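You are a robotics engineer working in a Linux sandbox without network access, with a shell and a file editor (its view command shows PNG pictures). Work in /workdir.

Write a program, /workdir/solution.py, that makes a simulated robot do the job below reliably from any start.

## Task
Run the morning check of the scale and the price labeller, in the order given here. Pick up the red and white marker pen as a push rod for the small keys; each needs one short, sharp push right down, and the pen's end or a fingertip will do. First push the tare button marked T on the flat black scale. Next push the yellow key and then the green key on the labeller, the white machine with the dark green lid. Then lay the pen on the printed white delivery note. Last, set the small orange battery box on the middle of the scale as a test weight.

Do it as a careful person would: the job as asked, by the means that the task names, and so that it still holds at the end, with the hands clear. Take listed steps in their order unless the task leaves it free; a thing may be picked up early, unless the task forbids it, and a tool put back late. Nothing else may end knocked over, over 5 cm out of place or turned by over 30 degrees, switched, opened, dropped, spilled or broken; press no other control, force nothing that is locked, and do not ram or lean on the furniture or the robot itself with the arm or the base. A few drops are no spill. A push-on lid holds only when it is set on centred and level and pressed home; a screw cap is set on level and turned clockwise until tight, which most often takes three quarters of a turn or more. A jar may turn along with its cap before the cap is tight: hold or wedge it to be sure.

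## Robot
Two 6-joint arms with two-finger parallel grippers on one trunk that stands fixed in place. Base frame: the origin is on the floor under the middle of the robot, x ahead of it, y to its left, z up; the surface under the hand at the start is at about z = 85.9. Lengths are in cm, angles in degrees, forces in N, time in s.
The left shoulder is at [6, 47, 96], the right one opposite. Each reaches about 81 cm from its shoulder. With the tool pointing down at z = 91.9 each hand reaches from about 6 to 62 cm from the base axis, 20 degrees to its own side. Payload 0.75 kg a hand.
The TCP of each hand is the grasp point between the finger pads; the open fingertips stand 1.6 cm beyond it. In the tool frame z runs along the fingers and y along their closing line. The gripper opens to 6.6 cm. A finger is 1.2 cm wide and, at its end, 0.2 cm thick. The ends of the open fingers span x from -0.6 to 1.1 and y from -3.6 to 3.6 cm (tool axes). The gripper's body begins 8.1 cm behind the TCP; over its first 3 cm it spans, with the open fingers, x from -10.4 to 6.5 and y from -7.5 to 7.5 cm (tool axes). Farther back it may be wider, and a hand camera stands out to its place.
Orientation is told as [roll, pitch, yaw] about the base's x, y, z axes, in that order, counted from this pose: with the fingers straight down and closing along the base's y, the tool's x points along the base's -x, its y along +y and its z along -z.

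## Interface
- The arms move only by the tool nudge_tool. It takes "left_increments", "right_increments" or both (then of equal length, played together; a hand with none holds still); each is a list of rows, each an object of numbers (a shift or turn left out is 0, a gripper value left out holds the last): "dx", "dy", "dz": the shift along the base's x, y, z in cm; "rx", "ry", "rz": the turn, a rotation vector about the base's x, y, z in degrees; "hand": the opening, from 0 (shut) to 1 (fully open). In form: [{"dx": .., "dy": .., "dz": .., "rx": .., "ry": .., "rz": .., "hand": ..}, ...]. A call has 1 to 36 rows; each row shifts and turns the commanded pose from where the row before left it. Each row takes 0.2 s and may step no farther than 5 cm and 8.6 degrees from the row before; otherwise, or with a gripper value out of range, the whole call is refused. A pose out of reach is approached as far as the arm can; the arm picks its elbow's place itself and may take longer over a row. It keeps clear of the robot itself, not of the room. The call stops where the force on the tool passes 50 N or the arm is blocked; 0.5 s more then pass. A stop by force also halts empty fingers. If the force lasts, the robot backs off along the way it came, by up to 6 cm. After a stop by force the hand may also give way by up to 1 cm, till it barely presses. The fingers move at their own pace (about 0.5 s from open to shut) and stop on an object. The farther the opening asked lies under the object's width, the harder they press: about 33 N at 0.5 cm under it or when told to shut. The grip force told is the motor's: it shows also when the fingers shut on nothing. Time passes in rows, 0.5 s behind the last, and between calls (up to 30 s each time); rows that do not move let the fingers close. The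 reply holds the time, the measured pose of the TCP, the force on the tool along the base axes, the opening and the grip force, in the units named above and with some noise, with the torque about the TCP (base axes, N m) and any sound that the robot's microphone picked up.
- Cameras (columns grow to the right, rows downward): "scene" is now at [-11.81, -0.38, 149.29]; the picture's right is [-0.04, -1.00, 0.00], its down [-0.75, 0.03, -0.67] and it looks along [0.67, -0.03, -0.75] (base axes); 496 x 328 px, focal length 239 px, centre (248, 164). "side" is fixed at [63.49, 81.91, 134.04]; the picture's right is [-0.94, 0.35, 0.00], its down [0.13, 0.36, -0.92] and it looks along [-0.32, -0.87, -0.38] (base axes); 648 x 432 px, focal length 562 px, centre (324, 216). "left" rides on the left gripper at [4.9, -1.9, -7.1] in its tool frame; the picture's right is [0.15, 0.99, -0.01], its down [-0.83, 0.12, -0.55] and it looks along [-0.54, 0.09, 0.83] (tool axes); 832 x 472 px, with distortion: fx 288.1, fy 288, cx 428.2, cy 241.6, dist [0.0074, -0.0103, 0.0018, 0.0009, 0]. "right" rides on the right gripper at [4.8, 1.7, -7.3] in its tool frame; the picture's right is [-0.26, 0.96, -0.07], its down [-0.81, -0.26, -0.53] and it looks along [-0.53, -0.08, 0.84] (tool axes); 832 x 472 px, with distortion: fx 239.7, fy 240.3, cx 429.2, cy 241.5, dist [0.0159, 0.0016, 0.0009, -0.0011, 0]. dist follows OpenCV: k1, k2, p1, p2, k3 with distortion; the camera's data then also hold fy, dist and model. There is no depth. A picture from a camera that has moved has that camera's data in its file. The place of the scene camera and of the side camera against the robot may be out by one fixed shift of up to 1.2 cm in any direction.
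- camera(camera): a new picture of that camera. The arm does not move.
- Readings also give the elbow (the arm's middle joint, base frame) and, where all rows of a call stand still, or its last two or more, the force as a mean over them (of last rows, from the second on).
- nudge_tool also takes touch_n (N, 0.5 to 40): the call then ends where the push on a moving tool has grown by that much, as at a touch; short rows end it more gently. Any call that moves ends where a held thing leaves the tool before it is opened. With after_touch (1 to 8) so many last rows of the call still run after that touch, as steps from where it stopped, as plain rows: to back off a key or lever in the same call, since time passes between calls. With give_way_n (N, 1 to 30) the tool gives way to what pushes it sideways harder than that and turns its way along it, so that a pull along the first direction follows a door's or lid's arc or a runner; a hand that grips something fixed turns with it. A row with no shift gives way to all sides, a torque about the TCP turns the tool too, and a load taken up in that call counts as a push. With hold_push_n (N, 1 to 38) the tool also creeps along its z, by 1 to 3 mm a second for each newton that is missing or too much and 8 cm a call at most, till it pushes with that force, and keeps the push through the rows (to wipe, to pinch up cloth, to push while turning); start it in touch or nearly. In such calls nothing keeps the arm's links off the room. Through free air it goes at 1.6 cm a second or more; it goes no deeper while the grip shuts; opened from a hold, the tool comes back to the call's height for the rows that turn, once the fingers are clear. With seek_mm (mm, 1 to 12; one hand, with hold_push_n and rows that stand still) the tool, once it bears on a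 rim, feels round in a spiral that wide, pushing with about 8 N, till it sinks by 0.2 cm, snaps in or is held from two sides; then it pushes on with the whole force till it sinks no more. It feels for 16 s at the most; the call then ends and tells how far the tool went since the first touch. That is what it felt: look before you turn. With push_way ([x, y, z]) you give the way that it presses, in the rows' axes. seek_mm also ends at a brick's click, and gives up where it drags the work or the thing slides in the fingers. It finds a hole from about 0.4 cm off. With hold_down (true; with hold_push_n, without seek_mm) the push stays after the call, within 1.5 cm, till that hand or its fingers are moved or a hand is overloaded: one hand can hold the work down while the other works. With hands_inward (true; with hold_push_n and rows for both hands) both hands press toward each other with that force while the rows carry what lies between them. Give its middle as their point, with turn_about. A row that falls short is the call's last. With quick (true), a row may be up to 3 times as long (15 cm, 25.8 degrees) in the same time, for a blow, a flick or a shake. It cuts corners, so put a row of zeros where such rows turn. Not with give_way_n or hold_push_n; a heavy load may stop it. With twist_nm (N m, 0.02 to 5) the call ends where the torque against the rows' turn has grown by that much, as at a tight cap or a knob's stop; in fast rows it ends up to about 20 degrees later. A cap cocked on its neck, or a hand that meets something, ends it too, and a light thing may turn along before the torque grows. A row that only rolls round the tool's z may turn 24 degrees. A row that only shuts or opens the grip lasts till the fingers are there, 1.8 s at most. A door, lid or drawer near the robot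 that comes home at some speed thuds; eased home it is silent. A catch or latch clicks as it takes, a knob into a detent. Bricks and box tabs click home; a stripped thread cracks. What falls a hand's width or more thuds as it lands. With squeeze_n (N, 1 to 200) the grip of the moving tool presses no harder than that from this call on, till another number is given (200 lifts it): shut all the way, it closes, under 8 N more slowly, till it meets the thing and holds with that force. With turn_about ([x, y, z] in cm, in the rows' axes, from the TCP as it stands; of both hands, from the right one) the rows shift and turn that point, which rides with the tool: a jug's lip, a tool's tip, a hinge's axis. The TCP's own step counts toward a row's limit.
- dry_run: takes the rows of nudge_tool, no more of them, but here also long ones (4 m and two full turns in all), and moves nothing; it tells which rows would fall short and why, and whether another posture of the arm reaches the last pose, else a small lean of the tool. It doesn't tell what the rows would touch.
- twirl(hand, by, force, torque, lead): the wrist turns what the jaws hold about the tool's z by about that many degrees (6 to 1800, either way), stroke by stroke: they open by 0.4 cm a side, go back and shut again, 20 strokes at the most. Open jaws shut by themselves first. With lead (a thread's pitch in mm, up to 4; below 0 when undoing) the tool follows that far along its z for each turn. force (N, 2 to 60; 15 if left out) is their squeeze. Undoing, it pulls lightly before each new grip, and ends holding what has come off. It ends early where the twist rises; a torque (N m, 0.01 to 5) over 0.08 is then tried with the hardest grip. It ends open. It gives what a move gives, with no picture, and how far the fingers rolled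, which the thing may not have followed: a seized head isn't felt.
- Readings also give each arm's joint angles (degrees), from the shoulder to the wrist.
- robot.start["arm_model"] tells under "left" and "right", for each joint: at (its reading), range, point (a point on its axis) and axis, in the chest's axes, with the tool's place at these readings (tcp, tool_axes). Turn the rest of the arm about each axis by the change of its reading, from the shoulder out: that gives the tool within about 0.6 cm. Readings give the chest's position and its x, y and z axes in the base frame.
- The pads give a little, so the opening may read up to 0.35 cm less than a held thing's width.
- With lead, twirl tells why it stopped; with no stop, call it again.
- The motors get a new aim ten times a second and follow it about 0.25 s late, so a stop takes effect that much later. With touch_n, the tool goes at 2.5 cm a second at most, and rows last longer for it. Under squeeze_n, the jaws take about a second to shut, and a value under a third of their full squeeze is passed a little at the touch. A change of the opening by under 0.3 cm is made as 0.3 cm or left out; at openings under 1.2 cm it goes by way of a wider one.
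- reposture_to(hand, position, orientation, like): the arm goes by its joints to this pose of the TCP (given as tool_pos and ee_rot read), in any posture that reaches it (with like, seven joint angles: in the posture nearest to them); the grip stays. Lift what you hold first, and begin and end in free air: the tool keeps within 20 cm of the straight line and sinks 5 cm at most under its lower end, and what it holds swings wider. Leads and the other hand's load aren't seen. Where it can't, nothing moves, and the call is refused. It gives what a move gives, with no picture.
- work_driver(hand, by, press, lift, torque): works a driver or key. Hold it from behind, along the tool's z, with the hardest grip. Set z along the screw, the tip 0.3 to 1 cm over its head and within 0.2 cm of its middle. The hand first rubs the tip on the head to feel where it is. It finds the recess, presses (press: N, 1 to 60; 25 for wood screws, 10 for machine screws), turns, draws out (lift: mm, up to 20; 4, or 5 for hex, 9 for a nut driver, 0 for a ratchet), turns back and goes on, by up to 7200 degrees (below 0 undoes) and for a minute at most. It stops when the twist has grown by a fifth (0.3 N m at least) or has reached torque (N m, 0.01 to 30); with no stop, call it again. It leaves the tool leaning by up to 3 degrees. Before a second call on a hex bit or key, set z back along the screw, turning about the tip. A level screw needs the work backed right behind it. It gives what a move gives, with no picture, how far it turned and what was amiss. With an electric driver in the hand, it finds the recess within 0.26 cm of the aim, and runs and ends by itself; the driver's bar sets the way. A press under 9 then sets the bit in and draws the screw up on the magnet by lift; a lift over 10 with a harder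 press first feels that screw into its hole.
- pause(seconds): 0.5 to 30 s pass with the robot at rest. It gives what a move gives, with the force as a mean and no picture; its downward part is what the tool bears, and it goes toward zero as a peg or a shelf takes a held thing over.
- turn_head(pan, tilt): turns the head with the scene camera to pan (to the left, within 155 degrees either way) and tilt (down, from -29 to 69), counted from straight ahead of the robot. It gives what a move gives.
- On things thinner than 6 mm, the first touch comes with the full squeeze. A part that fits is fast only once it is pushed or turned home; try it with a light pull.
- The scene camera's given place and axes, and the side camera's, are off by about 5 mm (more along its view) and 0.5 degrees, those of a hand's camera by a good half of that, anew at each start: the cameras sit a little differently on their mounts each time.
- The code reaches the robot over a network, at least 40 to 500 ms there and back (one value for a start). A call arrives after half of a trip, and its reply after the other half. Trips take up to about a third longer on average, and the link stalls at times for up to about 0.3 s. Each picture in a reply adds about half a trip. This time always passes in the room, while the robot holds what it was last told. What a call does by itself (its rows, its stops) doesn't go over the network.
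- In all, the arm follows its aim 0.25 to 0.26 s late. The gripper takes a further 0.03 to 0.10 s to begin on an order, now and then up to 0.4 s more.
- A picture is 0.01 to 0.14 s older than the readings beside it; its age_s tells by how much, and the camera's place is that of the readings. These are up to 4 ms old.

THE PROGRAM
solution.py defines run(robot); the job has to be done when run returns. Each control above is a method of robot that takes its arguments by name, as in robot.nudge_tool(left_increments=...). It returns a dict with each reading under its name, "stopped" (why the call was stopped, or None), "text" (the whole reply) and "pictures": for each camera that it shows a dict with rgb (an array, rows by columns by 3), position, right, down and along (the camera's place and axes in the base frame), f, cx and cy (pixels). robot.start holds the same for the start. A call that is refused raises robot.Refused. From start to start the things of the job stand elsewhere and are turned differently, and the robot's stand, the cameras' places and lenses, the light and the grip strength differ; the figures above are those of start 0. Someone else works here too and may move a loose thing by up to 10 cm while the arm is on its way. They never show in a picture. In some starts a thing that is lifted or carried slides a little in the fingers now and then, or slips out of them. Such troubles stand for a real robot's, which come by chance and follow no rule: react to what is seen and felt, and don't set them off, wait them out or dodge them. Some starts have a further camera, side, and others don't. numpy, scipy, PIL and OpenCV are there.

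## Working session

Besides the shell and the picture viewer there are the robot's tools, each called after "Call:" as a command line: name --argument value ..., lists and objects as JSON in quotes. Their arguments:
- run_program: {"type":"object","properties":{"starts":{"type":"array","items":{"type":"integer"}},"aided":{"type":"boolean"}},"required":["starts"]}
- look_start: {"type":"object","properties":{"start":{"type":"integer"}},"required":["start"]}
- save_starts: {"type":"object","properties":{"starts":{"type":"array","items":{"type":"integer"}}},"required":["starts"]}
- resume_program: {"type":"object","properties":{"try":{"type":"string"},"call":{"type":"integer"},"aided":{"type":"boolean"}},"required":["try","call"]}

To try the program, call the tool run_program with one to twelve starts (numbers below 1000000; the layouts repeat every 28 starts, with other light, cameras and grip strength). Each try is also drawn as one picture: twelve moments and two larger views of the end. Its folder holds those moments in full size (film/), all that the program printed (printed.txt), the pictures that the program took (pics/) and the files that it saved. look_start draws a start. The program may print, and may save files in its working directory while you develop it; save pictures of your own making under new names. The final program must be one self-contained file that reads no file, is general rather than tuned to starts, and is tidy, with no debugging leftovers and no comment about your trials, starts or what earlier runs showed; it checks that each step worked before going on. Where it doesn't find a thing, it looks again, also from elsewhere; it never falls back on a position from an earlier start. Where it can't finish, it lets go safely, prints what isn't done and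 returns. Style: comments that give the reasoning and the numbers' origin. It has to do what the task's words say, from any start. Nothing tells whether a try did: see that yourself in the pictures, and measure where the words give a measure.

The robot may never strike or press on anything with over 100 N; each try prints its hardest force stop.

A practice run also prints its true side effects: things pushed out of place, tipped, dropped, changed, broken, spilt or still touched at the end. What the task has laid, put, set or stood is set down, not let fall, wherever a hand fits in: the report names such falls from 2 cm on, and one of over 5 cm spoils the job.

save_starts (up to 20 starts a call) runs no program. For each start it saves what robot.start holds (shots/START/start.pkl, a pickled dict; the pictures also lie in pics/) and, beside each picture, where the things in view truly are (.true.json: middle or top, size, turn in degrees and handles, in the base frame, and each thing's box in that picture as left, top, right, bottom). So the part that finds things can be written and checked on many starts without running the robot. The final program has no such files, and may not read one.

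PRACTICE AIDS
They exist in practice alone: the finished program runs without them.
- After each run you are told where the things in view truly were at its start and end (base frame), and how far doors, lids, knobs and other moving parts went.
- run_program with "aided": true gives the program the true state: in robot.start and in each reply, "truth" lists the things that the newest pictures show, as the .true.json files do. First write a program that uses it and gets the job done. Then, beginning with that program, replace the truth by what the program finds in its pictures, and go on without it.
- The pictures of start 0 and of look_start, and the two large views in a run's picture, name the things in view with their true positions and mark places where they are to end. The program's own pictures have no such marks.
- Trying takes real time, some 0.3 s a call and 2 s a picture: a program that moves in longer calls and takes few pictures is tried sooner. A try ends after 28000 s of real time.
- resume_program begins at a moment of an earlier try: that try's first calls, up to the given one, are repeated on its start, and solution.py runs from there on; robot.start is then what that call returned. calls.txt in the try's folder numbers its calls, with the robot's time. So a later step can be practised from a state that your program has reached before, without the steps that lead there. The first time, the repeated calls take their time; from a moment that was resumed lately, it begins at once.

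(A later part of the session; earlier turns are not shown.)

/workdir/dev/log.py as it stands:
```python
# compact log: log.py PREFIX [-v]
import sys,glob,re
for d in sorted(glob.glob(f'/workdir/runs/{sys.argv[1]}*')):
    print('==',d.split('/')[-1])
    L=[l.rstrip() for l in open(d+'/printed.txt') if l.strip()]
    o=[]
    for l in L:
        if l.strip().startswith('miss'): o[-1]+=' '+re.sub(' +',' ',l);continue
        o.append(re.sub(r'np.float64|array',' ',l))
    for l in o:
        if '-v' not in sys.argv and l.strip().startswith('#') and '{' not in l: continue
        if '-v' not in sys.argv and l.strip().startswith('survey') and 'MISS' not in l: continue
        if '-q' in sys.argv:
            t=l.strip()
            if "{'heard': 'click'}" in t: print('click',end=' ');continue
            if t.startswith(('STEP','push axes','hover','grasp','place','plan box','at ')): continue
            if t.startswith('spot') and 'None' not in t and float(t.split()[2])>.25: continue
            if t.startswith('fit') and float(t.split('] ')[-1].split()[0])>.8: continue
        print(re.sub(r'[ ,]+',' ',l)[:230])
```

Call:
run_program --starts '[196,197,198,200,201,202,203,204,205,206,207,214]'

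```text
start 196: the program ran to its end; ended at 160 s after 89 calls; force stops 0; side effects: none; picture: runs/025_start196/film.png
truly, at the start (base frame, cm): marker pen middle [41.9, 31.1, 86.8], turned -175.0 degrees; kitchen scale tare button middle [52.6, -32.1, 87.8], slid to -0.0 (shut 0.0, open 0.2); clear key middle [67.1, -17.8, 96.1], slid to -0.0 (shut 0.0, open 0.2); print key middle [66.5, -12.3, 96.1], slid to -0.0 (shut 0.0, open 0.2); delivery note middle [56.8, 3.0, 85.9], turned -163.0 degrees; battery box middle [36.7, -3.9, 87.9], turned 38.0 degrees; kitchen scale pan top [49.3, -20.8, 87.7], turned -12.0 degrees; kitchen scale middle [48.9, -22.6, 86.8], turned -12.0 degrees
truly, at the end (base frame, cm): marker pen middle [57.2, 3.3, 86.9], turned 162.0 degrees; clear key middle [67.1, -17.8, 96.1], slid to -0.0 (shut 0.0, open 0.2); print key middle [66.5, -12.3, 96.1], slid to -0.0 (shut 0.0, open 0.2); delivery note middle [56.6, 3.2, 85.9], turned -163.0 degrees; battery box middle [50.0, -21.1, 89.7]; kitchen scale pan top [49.3, -20.8, 87.7], turned -12.0 degrees; bathroom cleaner bottle middle [55.5, 57.3, 89.4], turned 155.0 degrees; kitchen scale middle [48.9, -22.6, 86.8], turned -12.0 degrees; grey tote middle [60.2, 55.1, 91.4], turned -115.0 degrees
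truly, parts that move: kitchen scale tare button slides from 0 (shut) to 2 (open) mm: -0 at the start, -0 to -0 on the way, -0 at the end; clear key slides from 0 (shut) to 2 (open) mm: -0 at the start, -0 to -0 on the way, -0 at the end; print key slides from 0 (shut) to 2 (open) mm: -0 at the start, -0 to -0 on the way, -0 at the end; left bench drawer slides from 0 (shut) to 330 (open) mm: 0 at the start, 0 to 0 on the way, 0 at the end; right bench drawer slides from 0 (shut) to 330 (open) mm: 0 at the start, 0 to 0 on the way, 0 at the end; labeller roll lid turns from 0 (shut) to 105 (open) degrees: -0 at the start, -0 to -0 on the way, -0 at the end

start 197: the program ran to its end; ended at 333 s after 156 calls; force stops 42, the hardest at 50 N; side effects: none; picture: runs/025_start197/film.png
truly, at the start (base frame, cm): marker pen middle [43.7, 31.7, 87.0], turned 28.0 degrees; kitchen scale tare button middle [51.0, -30.2, 88.0], slid to -0.0 (shut 0.0, open 0.2); clear key middle [64.8, -23.9, 96.3], slid to -0.0 (shut 0.0, open 0.2); print key middle [65.4, -18.4, 96.3], slid to -0.0 (shut 0.0, open 0.2); delivery note middle [49.0, 13.1, 86.1], turned 3.0 degrees; battery box middle [55.3, -5.1, 88.1], turned 135.0 degrees; kitchen scale pan top [45.0, -20.0, 87.9], turned 3.0 degrees; kitchen scale middle [45.0, -21.8, 87.0], turned 3.0 degrees; price labeller middle [69.2, -27.9, 96.9], turned -97.0 degrees
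truly, at the end (base frame, cm): marker pen middle [49.4, 13.4, 87.0], turned -32.0 degrees; kitchen scale tare button middle [51.1, -30.1, 88.0], slid to -0.0 (shut 0.0, open 0.2); clear key middle [64.8, -23.9, 96.3], slid to -0.0 (shut 0.0, open 0.2); print key middle [65.4, -18.4, 96.3], slid to -0.0 (shut 0.0, open 0.2); delivery note middle [49.0, 13.0, 86.1], turned 3.0 degrees; battery box middle [52.0, 63.0, 88.1]; kitchen scale pan top [45.0, -20.0, 87.9], turned 3.0 degrees; kitchen scale middle [45.1, -21.8, 87.0], turned 3.0 degrees; right bench drawer middle [42.7, -41.0, 74.2], slid to 0.0 (shut 0.0, open 33.0)
truly, parts that move: kitchen scale tare button slides from 0 (shut) to 2 (open) mm: -0 at the start, -0 to -0 on the way, -0 at the end; clear key slides from 0 (shut) to 2 (open) mm: -0 at the start, -0 to -0 on the way, -0 at the end; print key slides from 0 (shut) to 2 (open) mm: -0 at the start, -0 to -0 on the way, -0 at the end; right bench drawer slides from 0 (shut) to 330 (open) mm: 0 at the start, 0 to 0 on the way, 0 at the end; left bench drawer slides from 0 (shut) to 330 (open) mm: 0 at the start, 0 to 0 on the way, 0 at the end; labeller roll lid turns from 0 (shut) to 105 (open) degrees: -0 at the start, -0 to -0 on the way, -0 at the end

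start 198: the program ran to its end; ended at 210 s after 101 calls; force stops 0; side effects: none; picture: runs/025_start198/film.png
truly, at the start (base frame, cm): marker pen middle [32.5, 18.7, 86.0], turned 137.0 degrees; kitchen scale tare button middle [46.8, -25.4, 87.0], slid to -0.0 (shut 0.0, open 0.2); clear key middle [62.0, -14.0, 95.3], slid to -0.0 (shut 0.0, open 0.2); print key middle [62.1, -8.5, 95.3], slid to -0.0 (shut 0.0, open 0.2); delivery note middle [54.9, 26.5, 85.1], turned -123.0 degrees; battery box middle [45.0, 6.5, 87.1], turned -118.0 degrees; kitchen scale pan top [44.1, -13.9, 86.9], turned -14.0 degrees; kitchen scale middle [43.7, -15.7, 86.0], turned -14.0 degrees
truly, at the end (base frame, cm): marker pen middle [55.6, 26.2, 86.1], turned -162.0 degrees; kitchen scale tare button middle [47.1, -25.2, 87.0], slid to -0.0 (shut 0.0, open 0.2); clear key middle [62.0, -14.0, 95.3], slid to -0.0 (shut 0.0, open 0.2); print key middle [62.1, -8.5, 95.3], slid to -0.0 (shut 0.0, open 0.2); delivery note middle [55.0, 26.4, 85.1], turned -123.0 degrees; battery box middle [43.9, -13.7, 88.9]; kitchen scale pan top [44.0, -13.9, 86.9], turned -13.0 degrees; bathroom cleaner bottle middle [58.6, 61.0, 88.6], turned 177.0 degrees
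truly, parts that move: kitchen scale tare button slides from 0 (shut) to 2 (open) mm: -0 at the start, -0 to -0 on the way, -0 at the end; clear key slides from 0 (shut) to 2 (open) mm: -0 at the start, -0 to -0 on the way, -0 at the end; print key slides from 0 (shut) to 2 (open) mm: -0 at the start, -0 to -0 on the way, -0 at the end; left bench drawer slides from 0 (shut) to 330 (open) mm: 0 at the start, 0 to 0 on the way, 0 at the end; labeller roll lid turns from 0 (shut) to 105 (open) degrees: -0 at the start, -0 to -0 on the way, -0 at the end; right bench drawer slides from 0 (shut) to 330 (open) mm: 0 at the start, 0 to 0 on the way, 0 at the end

start 200: the program ran to its end; ended at 178 s after 84 calls; force stops 0; side effects: none; picture: runs/025_start200/film.png
truly, at the start (base frame, cm): marker pen middle [34.8, 31.8, 87.4], turned -158.0 degrees; kitchen scale tare button middle [48.3, -28.8, 88.4], slid to -0.0 (shut 0.0, open 0.2); clear key middle [61.5, -19.1, 96.6], slid to -0.0 (shut 0.0, open 0.2); print key middle [61.4, -13.6, 96.6], slid to -0.0 (shut 0.0, open 0.2); delivery note middle [54.7, 17.3, 86.5], turned -89.0 degrees; battery box middle [53.4, 0.7, 88.5], turned 0.0 degrees; kitchen scale pan top [42.6, -18.4, 88.3], turned 1.0 degrees; kitchen scale middle [42.7, -20.2, 87.4], turned 1.0 degrees
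truly, at the end (base frame, cm): marker pen middle [55.5, 17.4, 87.4], turned 130.0 degrees; kitchen scale tare button middle [48.3, -28.8, 88.4], slid to -0.0 (shut 0.0, open 0.2); clear key middle [61.5, -19.1, 96.6], slid to -0.0 (shut 0.0, open 0.2); print key middle [61.4, -13.6, 96.6], slid to -0.0 (shut 0.0, open 0.2); delivery note middle [54.7, 17.3, 86.5], turned -89.0 degrees; battery box middle [42.2, -19.2, 90.2]; kitchen scale pan top [42.6, -18.4, 88.3], turned 1.0 degrees; bathroom cleaner bottle middle [57.7, 54.5, 89.9], turned -143.0 degrees; kitchen scale middle [42.7, -20.2, 87.4], turned 1.0 degrees; right bench drawer middle [41.7, -38.8, 74.5], slid to 0.0 (shut 0.0, open 33.0); grey tote middle [61.9, 57.6, 92.0], turned -53.0 degrees
truly, parts that move: kitchen scale tare button slides from 0 (shut) to 2 (open) mm: -0 at the start, -0 to -0 on the way, -0 at the end; clear key slides from 0 (shut) to 2 (open) mm: -0 at the start, -0 to -0 on the way, -0 at the end; print key slides from 0 (shut) to 2 (open) mm: -0 at the start, -0 to -0 on the way, -0 at the end; right bench drawer slides from 0 (shut) to 330 (open) mm: 0 at the start, 0 to 0 on the way, 0 at the end; left bench drawer slides from 0 (shut) to 330 (open) mm: 0 at the start, 0 to 0 on the way, 0 at the end; labeller roll lid turns from 0 (shut) to 105 (open) degrees: -0 at the start, -0 to -0 on the way, -0 at the end

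start 201: the program ran to its end; ended at 204 s after 110 calls; force stops 0; side effects: none; picture: runs/025_start201/film.png
truly, at the start (base frame, cm): marker pen middle [43.3, 15.0, 87.4], turned 142.0 degrees; kitchen scale tare button middle [47.3, -26.4, 88.4], slid to -0.0 (shut 0.0, open 0.2); clear key middle [61.2, -16.7, 96.7], slid to -0.0 (shut 0.0, open 0.2); print key middle [61.4, -11.2, 96.7], slid to -0.0 (shut 0.0, open 0.2); delivery note middle [56.9, 30.2, 86.5], turned -7.0 degrees; battery box middle [49.4, 0.2, 88.5], turned 129.0 degrees; kitchen scale pan top [40.8, -16.6, 88.3], turned 6.0 degrees; kitchen scale middle [40.9, -18.4, 87.4], turned 6.0 degrees
truly, at the end (base frame, cm): marker pen middle [57.2, 30.9, 87.4], turned -152.0 degrees; kitchen scale tare button middle [47.3, -26.4, 88.4], slid to -0.0 (shut 0.0, open 0.2); clear key middle [61.2, -16.7, 96.7], slid to -0.0 (shut 0.0, open 0.2); print key middle [61.4, -11.2, 96.7], slid to -0.0 (shut 0.0, open 0.2); delivery note middle [56.7, 30.7, 86.5], turned -8.0 degrees; battery box middle [40.7, -16.7, 90.3]; kitchen scale pan top [40.6, -16.8, 88.3], turned 7.0 degrees; bathroom cleaner cap middle [53.3, 54.9, 89.9], turned 138.0 degrees; kitchen scale middle [40.8, -18.5, 87.4], turned 7.0 degrees; right bench drawer middle [40.6, -35.5, 74.5], slid to 0.0 (shut 0.0, open 33.0)
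truly, parts that move: kitchen scale tare button slides from 0 (shut) to 2 (open) mm: -0 at the start, -0 to -0 on the way, -0 at the end; clear key slides from 0 (shut) to 2 (open) mm: -0 at the start, -0 to -0 on the way, -0 at the end; print key slides from 0 (shut) to 2 (open) mm: -0 at the start, -0 to -0 on the way, -0 at the end; right bench drawer slides from 0 (shut) to 330 (open) mm: 0 at the start, 0 to 0 on the way, 0 at the end; left bench drawer slides from 0 (shut) to 330 (open) mm: 0 at the start, 0 to 0 on the way, 0 at the end; labeller roll lid turns from 0 (shut) to 105 (open) degrees: -0 at the start, -0 to -0 on the way, -0 at the end

start 202: the program ran to its end; ended at 168 s after 85 calls; force stops 0; side effects: none; picture: runs/025_start202/film.png
truly, at the start (base frame, cm): marker pen middle [37.0, 21.9, 86.4], turned -100.0 degrees; kitchen scale tare button middle [46.6, -21.2, 87.4], slid to -0.0 (shut 0.0, open 0.2); clear key middle [63.8, -9.9, 95.6], slid to -0.0 (shut 0.0, open 0.2); print key middle [64.0, -4.4, 95.6], slid to -0.0 (shut 0.0, open 0.2); delivery note middle [52.6, 36.6, 85.5], turned 82.0 degrees; battery box middle [41.9, 17.6, 87.5], turned -99.0 degrees; kitchen scale pan top [43.9, -9.8, 87.3], turned -14.0 degrees; kitchen scale middle [43.4, -11.5, 86.4], turned -14.0 degrees
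truly, at the end (base frame, cm): marker pen middle [52.4, 36.5, 86.4], turned 90.0 degrees; kitchen scale tare button middle [46.6, -21.2, 87.4], slid to -0.0 (shut 0.0, open 0.2); clear key middle [63.8, -9.9, 95.6], slid to -0.0 (shut 0.0, open 0.2); print key middle [64.0, -4.4, 95.6], slid to -0.0 (shut 0.0, open 0.2); delivery note middle [52.6, 36.6, 85.5], turned 82.0 degrees; battery box middle [43.8, -10.4, 89.3]; kitchen scale pan top [43.9, -9.8, 87.3], turned -14.0 degrees
truly, parts that move: kitchen scale tare button slides from 0 (shut) to 2 (open) mm: -0 at the start, -0 to -0 on the way, -0 at the end; clear key slides from 0 (shut) to 2 (open) mm: -0 at the start, -0 to -0 on the way, -0 at the end; print key slides from 0 (shut) to 2 (open) mm: -0 at the start, -0 to -0 on the way, -0 at the end; left bench drawer slides from 0 (shut) to 330 (open) mm: 0 at the start, 0 to 0 on the way, 0 at the end; labeller roll lid turns from 0 (shut) to 105 (open) degrees: -0 at the start, -0 to -0 on the way, -0 at the end; right bench drawer slides from 0 (shut) to 330 (open) mm: 0 at the start, 0 to 0 on the way, 0 at the end

start 203: the program ran to its end; ended at 182 s after 89 calls; force stops 0; side effects: none; picture: runs/025_start203/film.png
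truly, at the start (base frame, cm): marker pen middle [56.4, 21.7, 87.4], turned -120.0 degrees; kitchen scale tare button middle [56.3, -26.2, 88.4], slid to -0.0 (shut 0.0, open 0.2); clear key middle [69.3, -20.6, 96.7], slid to -0.0 (shut 0.0, open 0.2); print key middle [69.9, -15.1, 96.7], slid to -0.0 (shut 0.0, open 0.2); delivery note middle [69.6, 18.3, 86.5], turned -92.0 degrees; battery box middle [45.1, 7.4, 88.5], turned -172.0 degrees; kitchen scale pan top [49.3, -16.8, 88.3], turned 9.0 degrees; kitchen scale middle [49.5, -18.6, 87.4], turned 9.0 degrees
truly, at the end (base frame, cm): marker pen middle [69.8, 19.5, 87.4], turned -44.0 degrees; kitchen scale tare button middle [56.3, -26.2, 88.4], slid to -0.0 (shut 0.0, open 0.2); clear key middle [69.3, -20.6, 96.7], slid to -0.0 (shut 0.0, open 0.2); print key middle [69.9, -15.1, 96.7], slid to -0.0 (shut 0.0, open 0.2); delivery note middle [69.6, 18.3, 86.5], turned -92.0 degrees; battery box middle [49.4, -17.0, 90.3]; kitchen scale pan top [49.1, -16.9, 88.3], turned 10.0 degrees
truly, parts that move: kitchen scale tare button slides from 0 (shut) to 2 (open) mm: -0 at the start, -0 to -0 on the way, -0 at the end; clear key slides from 0 (shut) to 2 (open) mm: -0 at the start, -0 to -0 on the way, -0 at the end; print key slides from 0 (shut) to 2 (open) mm: -0 at the start, -0 to -0 on the way, -0 at the end; left bench drawer slides from 0 (shut) to 330 (open) mm: 0 at the start, 0 to 0 on the way, 0 at the end; right bench drawer slides from 0 (shut) to 330 (open) mm: 0 at the start, 0 to 0 on the way, 0 at the end; labeller roll lid turns from 0 (shut) to 105 (open) degrees: -0 at the start, -0 to -0 on the way, -0 at the end

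start 204: the program ran to its end; ended at 211 s after 114 calls; force stops 0; side effects: none; picture: runs/025_start204/film.png
truly, at the start (base frame, cm): marker pen middle [34.4, 21.5, 86.7], turned 55.0 degrees; kitchen scale tare button middle [53.9, -29.6, 87.7], slid to -0.0 (shut 0.0, open 0.2); clear key middle [65.6, -18.5, 96.0], slid to -0.0 (shut 0.0, open 0.2); print key middle [65.0, -13.1, 96.0], slid to -0.0 (shut 0.0, open 0.2); delivery note middle [56.0, 22.2, 85.8], turned -82.0 degrees; battery box middle [40.6, 5.9, 87.8], turned -59.0 degrees; kitchen scale pan top [46.9, -20.2, 87.6], turned 8.0 degrees; kitchen scale middle [47.2, -22.0, 86.7], turned 8.0 degrees
truly, at the end (base frame, cm): marker pen middle [58.0, 20.6, 86.8], turned -41.0 degrees; kitchen scale tare button middle [53.9, -29.6, 87.7], slid to -0.0 (shut 0.0, open 0.2); clear key middle [65.6, -18.5, 96.0], slid to -0.0 (shut 0.0, open 0.2); print key middle [65.0, -13.1, 96.0], slid to -0.0 (shut 0.0, open 0.2); delivery note middle [56.0, 22.2, 85.8], turned -82.0 degrees; battery box middle [46.9, -20.1, 89.6]; kitchen scale pan top [46.9, -20.2, 87.6], turned 9.0 degrees; bathroom cleaner bottle middle [51.9, 54.2, 89.3], turned -148.0 degrees; grey tote middle [56.3, 57.0, 91.3], turned -58.0 degrees; kitchen scale middle [47.2, -22.0, 86.7], turned 9.0 degrees; bathroom cleaner bottle middle [60.6, 59.7, 89.3], turned -148.0 degrees
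truly, parts that move: kitchen scale tare button slides from 0 (shut) to 2 (open) mm: -0 at the start, -0 to -0 on the way, -0 at the end; clear key slides from 0 (shut) to 2 (open) mm: -0 at the start, -0 to -0 on the way, -0 at the end; print key slides from 0 (shut) to 2 (open) mm: -0 at the start, -0 to -0 on the way, -0 at the end; left bench drawer slides from 0 (shut) to 330 (open) mm: 0 at the start, 0 to 0 on the way, 0 at the end; labeller roll lid turns from 0 (shut) to 105 (open) degrees: -0 at the start, -0 to -0 on the way, -0 at the end; right bench drawer slides from 0 (shut) to 330 (open) mm: 0 at the start, 0 to 0 on the way, 0 at the end

start 205: the program ran to its end; ended at 180 s after 88 calls; force stops 0; side effects: none; picture: runs/025_start205/film.png
truly, at the start (base frame, cm): marker pen middle [34.7, 31.0, 86.6], turned 180.0 degrees; kitchen scale tare button middle [47.5, -19.9, 87.6], slid to -0.0 (shut 0.0, open 0.2); clear key middle [61.6, -8.1, 95.9], slid to -0.0 (shut 0.0, open 0.2); print key middle [61.5, -2.6, 95.9], slid to -0.0 (shut 0.0, open 0.2); delivery note middle [52.4, 29.5, 85.7], turned 1.0 degrees; battery box middle [30.6, 20.8, 87.7], turned -123.0 degrees; kitchen scale pan top [43.4, -8.9, 87.5], turned -8.0 degrees; kitchen scale middle [43.2, -10.7, 86.6], turned -8.0 degrees; price labeller middle [66.6, -11.4, 96.4], turned -88.0 degrees; right bench drawer middle [42.2, -28.1, 73.8], slid to 0.0 (shut 0.0, open 33.0)
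truly, at the end (base frame, cm): marker pen middle [51.8, 30.2, 86.7], turned -174.0 degrees; kitchen scale tare button middle [47.5, -19.9, 87.6], slid to -0.0 (shut 0.0, open 0.2); clear key middle [61.6, -8.1, 95.9], slid to -0.0 (shut 0.0, open 0.2); print key middle [61.5, -2.6, 95.9], slid to -0.0 (shut 0.0, open 0.2); delivery note middle [52.3, 30.5, 85.7], turned 0.0 degrees; battery box middle [43.0, -8.6, 89.5]; kitchen scale pan top [43.5, -8.9, 87.5], turned -8.0 degrees; bathroom cleaner bottle middle [53.8, 70.3, 89.2], turned -172.0 degrees; left bench drawer middle [40.1, 47.9, 73.8], slid to 0.0 (shut 0.0, open 33.0)
truly, parts that move: kitchen scale tare button slides from 0 (shut) to 2 (open) mm: -0 at the start, -0 to -0 on the way, -0 at the end; clear key slides from 0 (shut) to 2 (open) mm: -0 at the start, -0 to -0 on the way, -0 at the end; print key slides from 0 (shut) to 2 (open) mm: -0 at the start, -0 to -0 on the way, -0 at the end; right bench drawer slides from 0 (shut) to 330 (open) mm: 0 at the start, 0 to 0 on the way, 0 at the end; left bench drawer slides from 0 (shut) to 330 (open) mm: 0 at the start, 0 to 0 on the way, 0 at the end; labeller roll lid turns from 0 (shut) to 105 (open) degrees: -0 at the start, -0 to -0 on the way, -0 at the end

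start 206: the program ran to its end; ended at 157 s after 90 calls; force stops 0; side effects: none; picture: runs/025_start206/film.png
truly, at the start (base frame, cm): marker pen middle [42.2, 30.7, 87.2], turned -47.0 degrees; kitchen scale tare button middle [55.6, -23.1, 88.2], slid to -0.0 (shut 0.0, open 0.2); clear key middle [66.4, -14.7, 96.5], slid to -0.0 (shut 0.0, open 0.2); print key middle [66.3, -9.2, 96.5], slid to -0.0 (shut 0.0, open 0.2); delivery note middle [57.0, 30.4, 86.3], turned -102.0 degrees; battery box middle [45.8, 8.7, 88.3], turned 43.0 degrees; kitchen scale pan top [47.9, -14.1, 88.1], turned 13.0 degrees; kitchen scale middle [48.3, -15.9, 87.2], turned 13.0 degrees
truly, at the end (base frame, cm): marker pen middle [58.2, 29.5, 87.2], turned -63.0 degrees; clear key middle [66.4, -14.7, 96.5], slid to -0.0 (shut 0.0, open 0.2); print key middle [66.3, -9.2, 96.5], slid to -0.0 (shut 0.0, open 0.2); delivery note middle [57.0, 30.2, 86.3], turned -102.0 degrees; battery box middle [47.5, -14.0, 90.1]; kitchen scale pan top [47.9, -14.1, 88.1], turned 13.0 degrees; bathroom cleaner cap middle [55.4, 54.3, 89.8], turned 144.0 degrees
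truly, parts that move: kitchen scale tare button slides from 0 (shut) to 2 (open) mm: -0 at the start, -0 to -0 on the way, -0 at the end; clear key slides from 0 (shut) to 2 (open) mm: -0 at the start, -0 to -0 on the way, -0 at the end; print key slides from 0 (shut) to 2 (open) mm: -0 at the start, -0 to -0 on the way, -0 at the end; left bench drawer slides from 0 (shut) to 330 (open) mm: 0 at the start, 0 to 0 on the way, 0 at the end; labeller roll lid turns from 0 (shut) to 105 (open) degrees: -0 at the start, -0 to -0 on the way, -0 at the end; right bench drawer slides from 0 (shut) to 330 (open) mm: 0 at the start, 0 to 0 on the way, 0 at the end

start 207: the program ran to its end; ended at 170 s after 93 calls; force stops 0; side effects: none; picture: runs/025_start207/film.png
truly, at the start (base frame, cm): marker pen middle [43.6, 25.9, 86.9], turned -60.0 degrees; kitchen scale tare button middle [51.6, -29.1, 87.9], slid to -0.0 (shut 0.0, open 0.2); clear key middle [64.4, -21.0, 96.1], slid to -0.0 (shut 0.0, open 0.2); print key middle [65.0, -15.5, 96.1], slid to -0.0 (shut 0.0, open 0.2); delivery note middle [60.0, 20.3, 86.0], turned -103.0 degrees; battery box middle [57.8, 2.2, 88.0], turned -159.0 degrees; kitchen scale pan top [45.7, -18.9, 87.8], turned 2.0 degrees; kitchen scale middle [45.8, -20.7, 86.9], turned 2.0 degrees
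truly, at the end (base frame, cm): marker pen middle [60.6, 20.3, 86.9], turned -59.0 degrees; clear key middle [64.4, -21.0, 96.1], slid to -0.0 (shut 0.0, open 0.2); print key middle [65.0, -15.5, 96.1], slid to -0.0 (shut 0.0, open 0.2); delivery note middle [60.1, 20.4, 86.0], turned -103.0 degrees; battery box middle [46.1, -19.0, 89.8]; kitchen scale pan top [45.7, -18.9, 87.8], turned 2.0 degrees; kitchen scale middle [45.8, -20.7, 86.9], turned 2.0 degrees; right bench drawer middle [42.6, -38.4, 74.0], slid to 0.0 (shut 0.0, open 33.0)
truly, parts that move: kitchen scale tare button slides from 0 (shut) to 2 (open) mm: -0 at the start, -0 to -0 on the way, -0 at the end; clear key slides from 0 (shut) to 2 (open) mm: -0 at the start, -0 to -0 on the way, -0 at the end; print key slides from 0 (shut) to 2 (open) mm: -0 at the start, -0 to -0 on the way, -0 at the end; right bench drawer slides from 0 (shut) to 330 (open) mm: 0 at the start, 0 to 0 on the way, 0 at the end; left bench drawer slides from 0 (shut) to 330 (open) mm: 0 at the start, 0 to 0 on the way, 0 at the end; labeller roll lid turns from 0 (shut) to 105 (open) degrees: -0 at the start, -0 to -0 on the way, -0 at the end

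start 214: the program ran to its end; ended at 170 s after 95 calls; force stops 0; side effects: none; picture: runs/025_start214/film.png
truly, at the start (base frame, cm): marker pen middle [40.3, 36.0, 86.1], turned 137.0 degrees; kitchen scale tare button middle [51.9, -15.6, 87.1], slid to -0.0 (shut 0.0, open 0.2); clear key middle [64.6, -2.4, 95.4], slid to -0.0 (shut 0.0, open 0.2); print key middle [63.9, 3.1, 95.4], slid to -0.0 (shut 0.0, open 0.2); delivery note middle [55.1, 29.5, 85.2], turned 102.0 degrees; battery box middle [48.8, 13.7, 87.2], turned 173.0 degrees; kitchen scale pan top [46.4, -5.2, 87.0], turned 0.0 degrees; kitchen scale middle [46.4, -7.0, 86.1], turned 0.0 degrees
truly, at the end (base frame, cm): marker pen middle [55.8, 29.6, 86.2], turned 140.0 degrees; kitchen scale tare button middle [51.9, -15.6, 87.1], slid to -0.0 (shut 0.0, open 0.2); clear key middle [64.6, -2.4, 95.4], slid to -0.0 (shut 0.0, open 0.2); print key middle [63.9, 3.1, 95.4], slid to -0.0 (shut 0.0, open 0.2); delivery note middle [55.1, 29.6, 85.2], turned 102.0 degrees; battery box middle [46.0, -5.4, 89.0]; kitchen scale pan top [46.4, -5.2, 87.0], turned 0.0 degrees; bathroom cleaner bottle middle [52.7, 71.0, 88.7], turned -146.0 degrees; left bench drawer middle [38.0, 51.3, 73.3], slid to 0.0 (shut 0.0, open 33.0)
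truly, parts that move: kitchen scale tare button slides from 0 (shut) to 2 (open) mm: -0 at the start, -0 to -0 on the way, -0 at the end; clear key slides from 0 (shut) to 2 (open) mm: -0 at the start, -0 to -0 on the way, -0 at the end; print key slides from 0 (shut) to 2 (open) mm: -0 at the start, -0 to -0 on the way, -0 at the end; left bench drawer slides from 0 (shut) to 330 (open) mm: 0 at the start, 0 to 0 on the way, 0 at the end; right bench drawer slides from 0 (shut) to 330 (open) mm: 0 at the start, 0 to 0 on the way, 0 at the end; labeller roll lid turns from 0 (shut) to 105 (open) degrees: -0 at the start, -0 to -0 on the way, -0 at the end
```

```bash
cd /workdir && python dev/log.py 025 -q | grep -v "pen on note\|box on scale" | cut -c1-170
```

```text
== 025_start196
The morning check is done.
== 025_start197
 fit box [62.23 -4.29 86.38] 148 0.978 skew [ 0.07 0.74 -5.97] 0.77 [44]
Trying to set the box on the scale: the box is not clearly seen.
 #84 t205.3 L 22 [62.72 -2.13 91.64] [0.8 -57.3 -40.6] F [-19.3 17.8 -3.4] w 4.61 3.4 move<travel {'stopped': 'stopped in row 4 (left hand): the force on the tool passed 
 #85 t207.4 L 23 [62.48 -2.15 91.63] [1.2 -57.0 -42.3] F [-20.2 18.2 -3.0] w 4.59 3.4 move<travel {'stopped': 'stopped in row 6 (left hand): the force on the tool passed 
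 #86 t209.0 L 22 [62.42 -2.14 91.21] [1.5 -56.8 -42.5] F [-16.9 14.5 -2.1] w 4.59 3.6 move<travel {'stopped': 'stopped in row 4 (left hand): the force on the tool passed 
 #87 t210.7 L 22 [62.37 -2.05 90.95] [1.3 -56.5 -42.4] F [-20.5 17.3 -3.7] w 4.57 3.1 move<travel {'stopped': 'stopped in row 4 (left hand): the force on the tool passed 
 #88 t212.2 L 22 [62.3 -1.92 90.6] [1.0 -56.0 -42.4] F [-19.7 18.9 -3.0] w 4.57 3.4 move<travel {'stopped': 'stopped in row 4 (left hand): the force on the tool passed it
 #89 t214.2 L 22 [62.11 -1.93 90.4] [1.3 -55.4 -43.2] F [-10.0 8.0 -0.8] w 4.57 3.9 move<travel {'stopped': 'stopped in row 5 (left hand): the force on the tool passed it
 #90 t216.2 L 22 [61.96 -2.0 90.7] [2.0 -55.0 -44.7] F [-19.8 16.9 -2.5] w 4.52 4.2 move<travel {'stopped': 'stopped in row 5 (left hand): the force on the tool passed it
Trying to set the box on the scale: the left arm was stopped.
 #94 t222.3 L 21 [61.06 -2.03 90.86] [2.2 -52.2 -47.8] F [-23.3 20.5 -1.4] w 4.51 4.3 move<travel {'stopped': 'stopped in row 5 (left hand): the force on the tool passed 
 #95 t224.2 L 21 [60.97 -1.97 90.86] [2.3 -52.1 -48.5] F [-21.8 18.7 -2.8] w 4.51 4.3 move<travel {'stopped': 'stopped in row 5 (left hand): the force on the tool passed 
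 #96 t226.0 L 20 [61.1 -2.09 91.28] [2.6 -52.7 -48.8] F [-7.7 6.9 -3.1] w 4.51 4.3 move<travel {'stopped': 'stopped in row 4 (left hand): the force on the tool passed its
 #97 t227.6 L 21 [61.04 -2.01 90.8] [2.5 -52.4 -48.6] F [-16.3 13.4 -4.2] w 4.51 4.1 move<travel {'stopped': 'stopped in row 4 (left hand): the force on the tool passed i
 #98 t229.5 L 20 [60.79 -1.86 90.18] [1.8 -51.3 -48.6] F [-12.2 10.8 -1.9] w 4.51 4.6 move<travel {'stopped': 'stopped in row 5 (left hand): the force on the tool passed 
 #99 t231.1 L 21 [60.69 -1.83 90.06] [1.3 -51.0 -48.1] F [12.1 -10.1 0.6] w 4.51 3.8 move<travel {'stopped': 'stopped in row 4 (left hand): the force on the tool passed i
 #100 t233.2 L 20 [60.37 -1.63 90.36] [1.3 -49.9 -48.9] F [-20.0 18.0 -2.9] w 4.51 4.6 move<travel {'stopped': 'stopped in row 5 (left hand): the force on the tool passed
Trying to set the box on the scale: the left arm was stopped.
 #104 t239.4 L 20 [59.03 -1.74 90.8] [0.6 -46.8 -52.9] F [-22.2 19.4 -2.8] w 4.49 3.0 move<travel {'stopped': 'stopped in row 6 (left hand): the force on the tool passed 
 #105 t241.3 L 20 [58.82 -1.75 90.27] [0.4 -46.3 -53.2] F [-12.0 9.6 -2.2] w 4.49 4.0 move<travel {'stopped': 'stopped in row 5 (left hand): the force on the tool passed 
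 #106 t242.9 L 20 [58.75 -1.73 90.2] [0.2 -46.0 -53.1] F [6.1 -5.3 0.9] w 4.49 3.6 move<travel {'stopped': 'stopped in row 3 (left hand): the force on the tool passed its
 #107 t244.5 L 19 [58.58 -1.59 90.01] [-0.3 -45.4 -52.8] F [-10.3 8.2 -1.6] w 4.49 4.0 move<travel {'stopped': 'stopped in row 4 (left hand): the force on the tool passed
 #108 t246.5 L 19 [58.5 -1.35 91.06] [-0.4 -44.8 -53.7] F [-18.8 15.2 -4.5] w 4.49 3.5 move<travel {'stopped': 'stopped in row 5 (left hand): the force on the tool passed
 #109 t248.1 L 19 [58.44 -1.31 90.74] [-0.4 -44.6 -53.6] F [-16.7 13.2 -4.4] w 4.49 4.2 move<travel {'stopped': 'stopped in row 4 (left hand): the force on the tool passe
 #110 t249.7 L 19 [58.38 -1.18 90.3] [-0.6 -44.2 -53.5] F [-11.3 10.0 -3.7] w 4.49 3.7 move<travel {'stopped': 'stopped in row 3 (left hand): the force on the tool passed
Trying to set the box on the scale: the left arm was stopped.
 #114 t255.4 L 17 [58.21 -0.99 90.15] [-0.8 -44.6 -53.7] F [-16.6 14.1 -2.4] w 4.49 3.6 move<travel {'stopped': 'stopped in row 4 (left hand): the force on the tool passe
 #115 t257.4 L 18 [57.68 -0.91 90.08] [-1.4 -43.5 -54.5] F [-15.1 14.1 -2.9] w 4.49 3.5 move<travel {'stopped': 'stopped in row 5 (left hand): the force on the tool passe
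 #116 t259.4 L 18 [57.58 -0.97 91.23] [-1.5 -43.2 -55.3] F [-21.3 17.8 -4.9] w 4.49 3.7 move<travel {'stopped': 'stopped in row 6 (left hand): the force on the tool passe
 #117 t261.0 L 18 [57.61 -0.89 90.68] [-1.8 -43.3 -55.3] F [9.3 -4.5 0.7] w 4.49 3.8 move<travel {'stopped': 'stopped in row 3 (left hand): the force on the tool passed i
 #118 t262.8 L 18 [57.4 -0.82 90.3] [-2.3 -42.8 -55.4] F [10.1 -8.2 0.5] w 4.49 4.1 move<travel {'stopped': 'stopped in row 4 (left hand): the force on the tool passed it
 #119 t264.8 L 18 [56.99 -0.64 90.55] [-2.9 -41.9 -56.1] F [-17.8 15.5 -4.0] w 4.49 4.1 move<travel {'stopped': 'stopped in row 6 (left hand): the force on the tool passe
 #120 t266.6 L 17 [56.81 -0.62 90.4] [-3.4 -41.5 -56.1] F [10.1 -7.5 0.6] w 4.49 3.4 move<travel {'stopped': 'stopped in row 4 (left hand): the force on the tool passed i
Trying to set the box on the scale: the left arm was stopped.
 #122 t269.9 L 36 [56.84 -0.61 90.07] [-3.4 -41.8 -56.1] F [-2.9 2.9 -2.4] w 4.42 4.6 move<travel {'stopped': 'stopped in row 3 (left hand): the force on the tool passed 
 #123 t271.5 L 36 [56.81 -0.66 90.04] [-3.6 -42.2 -56.0] F [-0.6 -0.4 -2.5] w 4.42 4.7 move<travel {'stopped': 'stopped in row 3 (left hand): the force on the tool passed
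 #124 t273.2 L 36 [56.46 -0.57 90.13] [-3.9 -42.8 -56.1] F [-1.9 1.0 -2.6] w 4.42 4.3 move<travel {'stopped': 'stopped in row 4 (left hand): the force on the tool passed 
 #125 t274.8 L 36 [56.36 -0.58 90.26] [-3.5 -43.3 -56.7] F [4.5 -4.2 -2.6] w 4.42 4.4 move<travel {'stopped': 'stopped in row 3 (left hand): the force on the tool passed 
 #126 t276.3 L 36 [56.14 -0.34 89.98] [-3.2 -43.2 -56.9] F [-10.8 7.6 -2.1] w 4.42 4.4 move<travel {'stopped': 'stopped in row 3 (left hand): the force on the tool passed
 #127 t278.0 L 36 [56.07 -0.18 90.69] [-3.3 -44.4 -57.0] F [-14.9 13.1 -4.3] w 4.42 4.9 move<travel {'stopped': 'stopped in row 4 (left hand): the force on the tool passe
 #128 t279.6 L 36 [56.05 -0.22 90.53] [-3.2 -44.7 -57.0] F [-14.4 11.7 -5.0] w 4.42 4.7 move<travel {'stopped': 'stopped in row 3 (left hand): the force on the tool passe
Trying to clear the left hand: the left arm was stopped.
 #130 t283.0 L 36 [55.92 -0.23 90.15] [-3.7 -45.1 -56.6] F [4.6 -5.1 -0.8] w 4.42 4.6 move<travel {'stopped': 'stopped in row 3 (left hand): the force on the tool passed 
 #131 t284.6 L 36 [55.73 -0.16 90.06] [-4.0 -45.2 -56.6] F [-15.0 11.9 -3.2] w 4.42 4.7 move<travel {'stopped': 'stopped in row 4 (left hand): the force on the tool passe
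 #132 t286.3 L 36 [55.7 -0.23 91.32] [-3.6 -47.3 -56.7] F [5.5 -4.6 -1.2] w 4.42 4.7 move<travel {'stopped': 'stopped in row 4 (left hand): the force on the tool passed i
 #133 t287.9 L 36 [55.54 -0.03 90.91] [-3.3 -47.2 -57.2] F [-1.9 1.6 -2.2] w 4.42 4.6 move<travel {'stopped': 'stopped in row 4 (left hand): the force on the tool passed 
 #134 t289.6 L 36 [55.22 0.1 90.38] [-4.0 -46.8 -56.8] F [5.2 -4.0 -1.2] w 4.42 4.2 move<travel {'stopped': 'stopped in row 3 (left hand): the force on the tool passed it
 #135 t291.2 L 36 [55.06 0.23 90.57] [-4.0 -47.0 -56.8] F [-2.1 1.6 -3.1] w 4.42 3.8 move<travel {'stopped': 'stopped in row 4 (left hand): the force on the tool passed i
 #136 t293.3 L 36 [55.13 -0.05 93.05] [-4.8 -48.1 -56.2] F [5.3 -3.6 0.3] w 4.42 4.3 move<travel {'stopped': 'stopped in row 6 (left hand): the force on the tool passed i
Trying to clear the left hand: the left arm was stopped.
 #138 t296.9 L 36 [55.43 -0.14 94.53] [-5.1 -48.8 -55.9] F [4.7 -4.4 -0.2] w 4.42 5.1 move<travel {'stopped': 'stopped in row 5 (left hand): the arm was blocked; the comm
Trying to clear the left hand: the left arm was stopped.
Not done: set the box on the scale; see that the pen is still on the note.
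== 025_start198
 fit pen [35.72 17.51 85.35] 137 0.991 skew [0.35 1.18 0.6 ] 0.71 [38 0]
Trying to pick up the pen: the pen is not clearly seen.
The morning check is done.
== 025_start200
 fit pen [34.07 31.33 86.54] 201 1.011 skew [-2. 5.69 -0.01] 0.8 [43 39]
The morning check is done.
== 025_start201
The morning check is done.
== 025_start202
The morning check is done.
== 025_start203
The morning check is done.
== 025_start204
 fit pen [33.48 21.5 86.3 ] 56 0.996 skew [ 0.13 0.05 -0.76] 0.73 [37 0]
The morning check is done.
== 025_start205
The morning check is done.
== 025_start206
The morning check is done.
== 025_start207
The morning check is done.
== 025_start214
The morning check is done.
```

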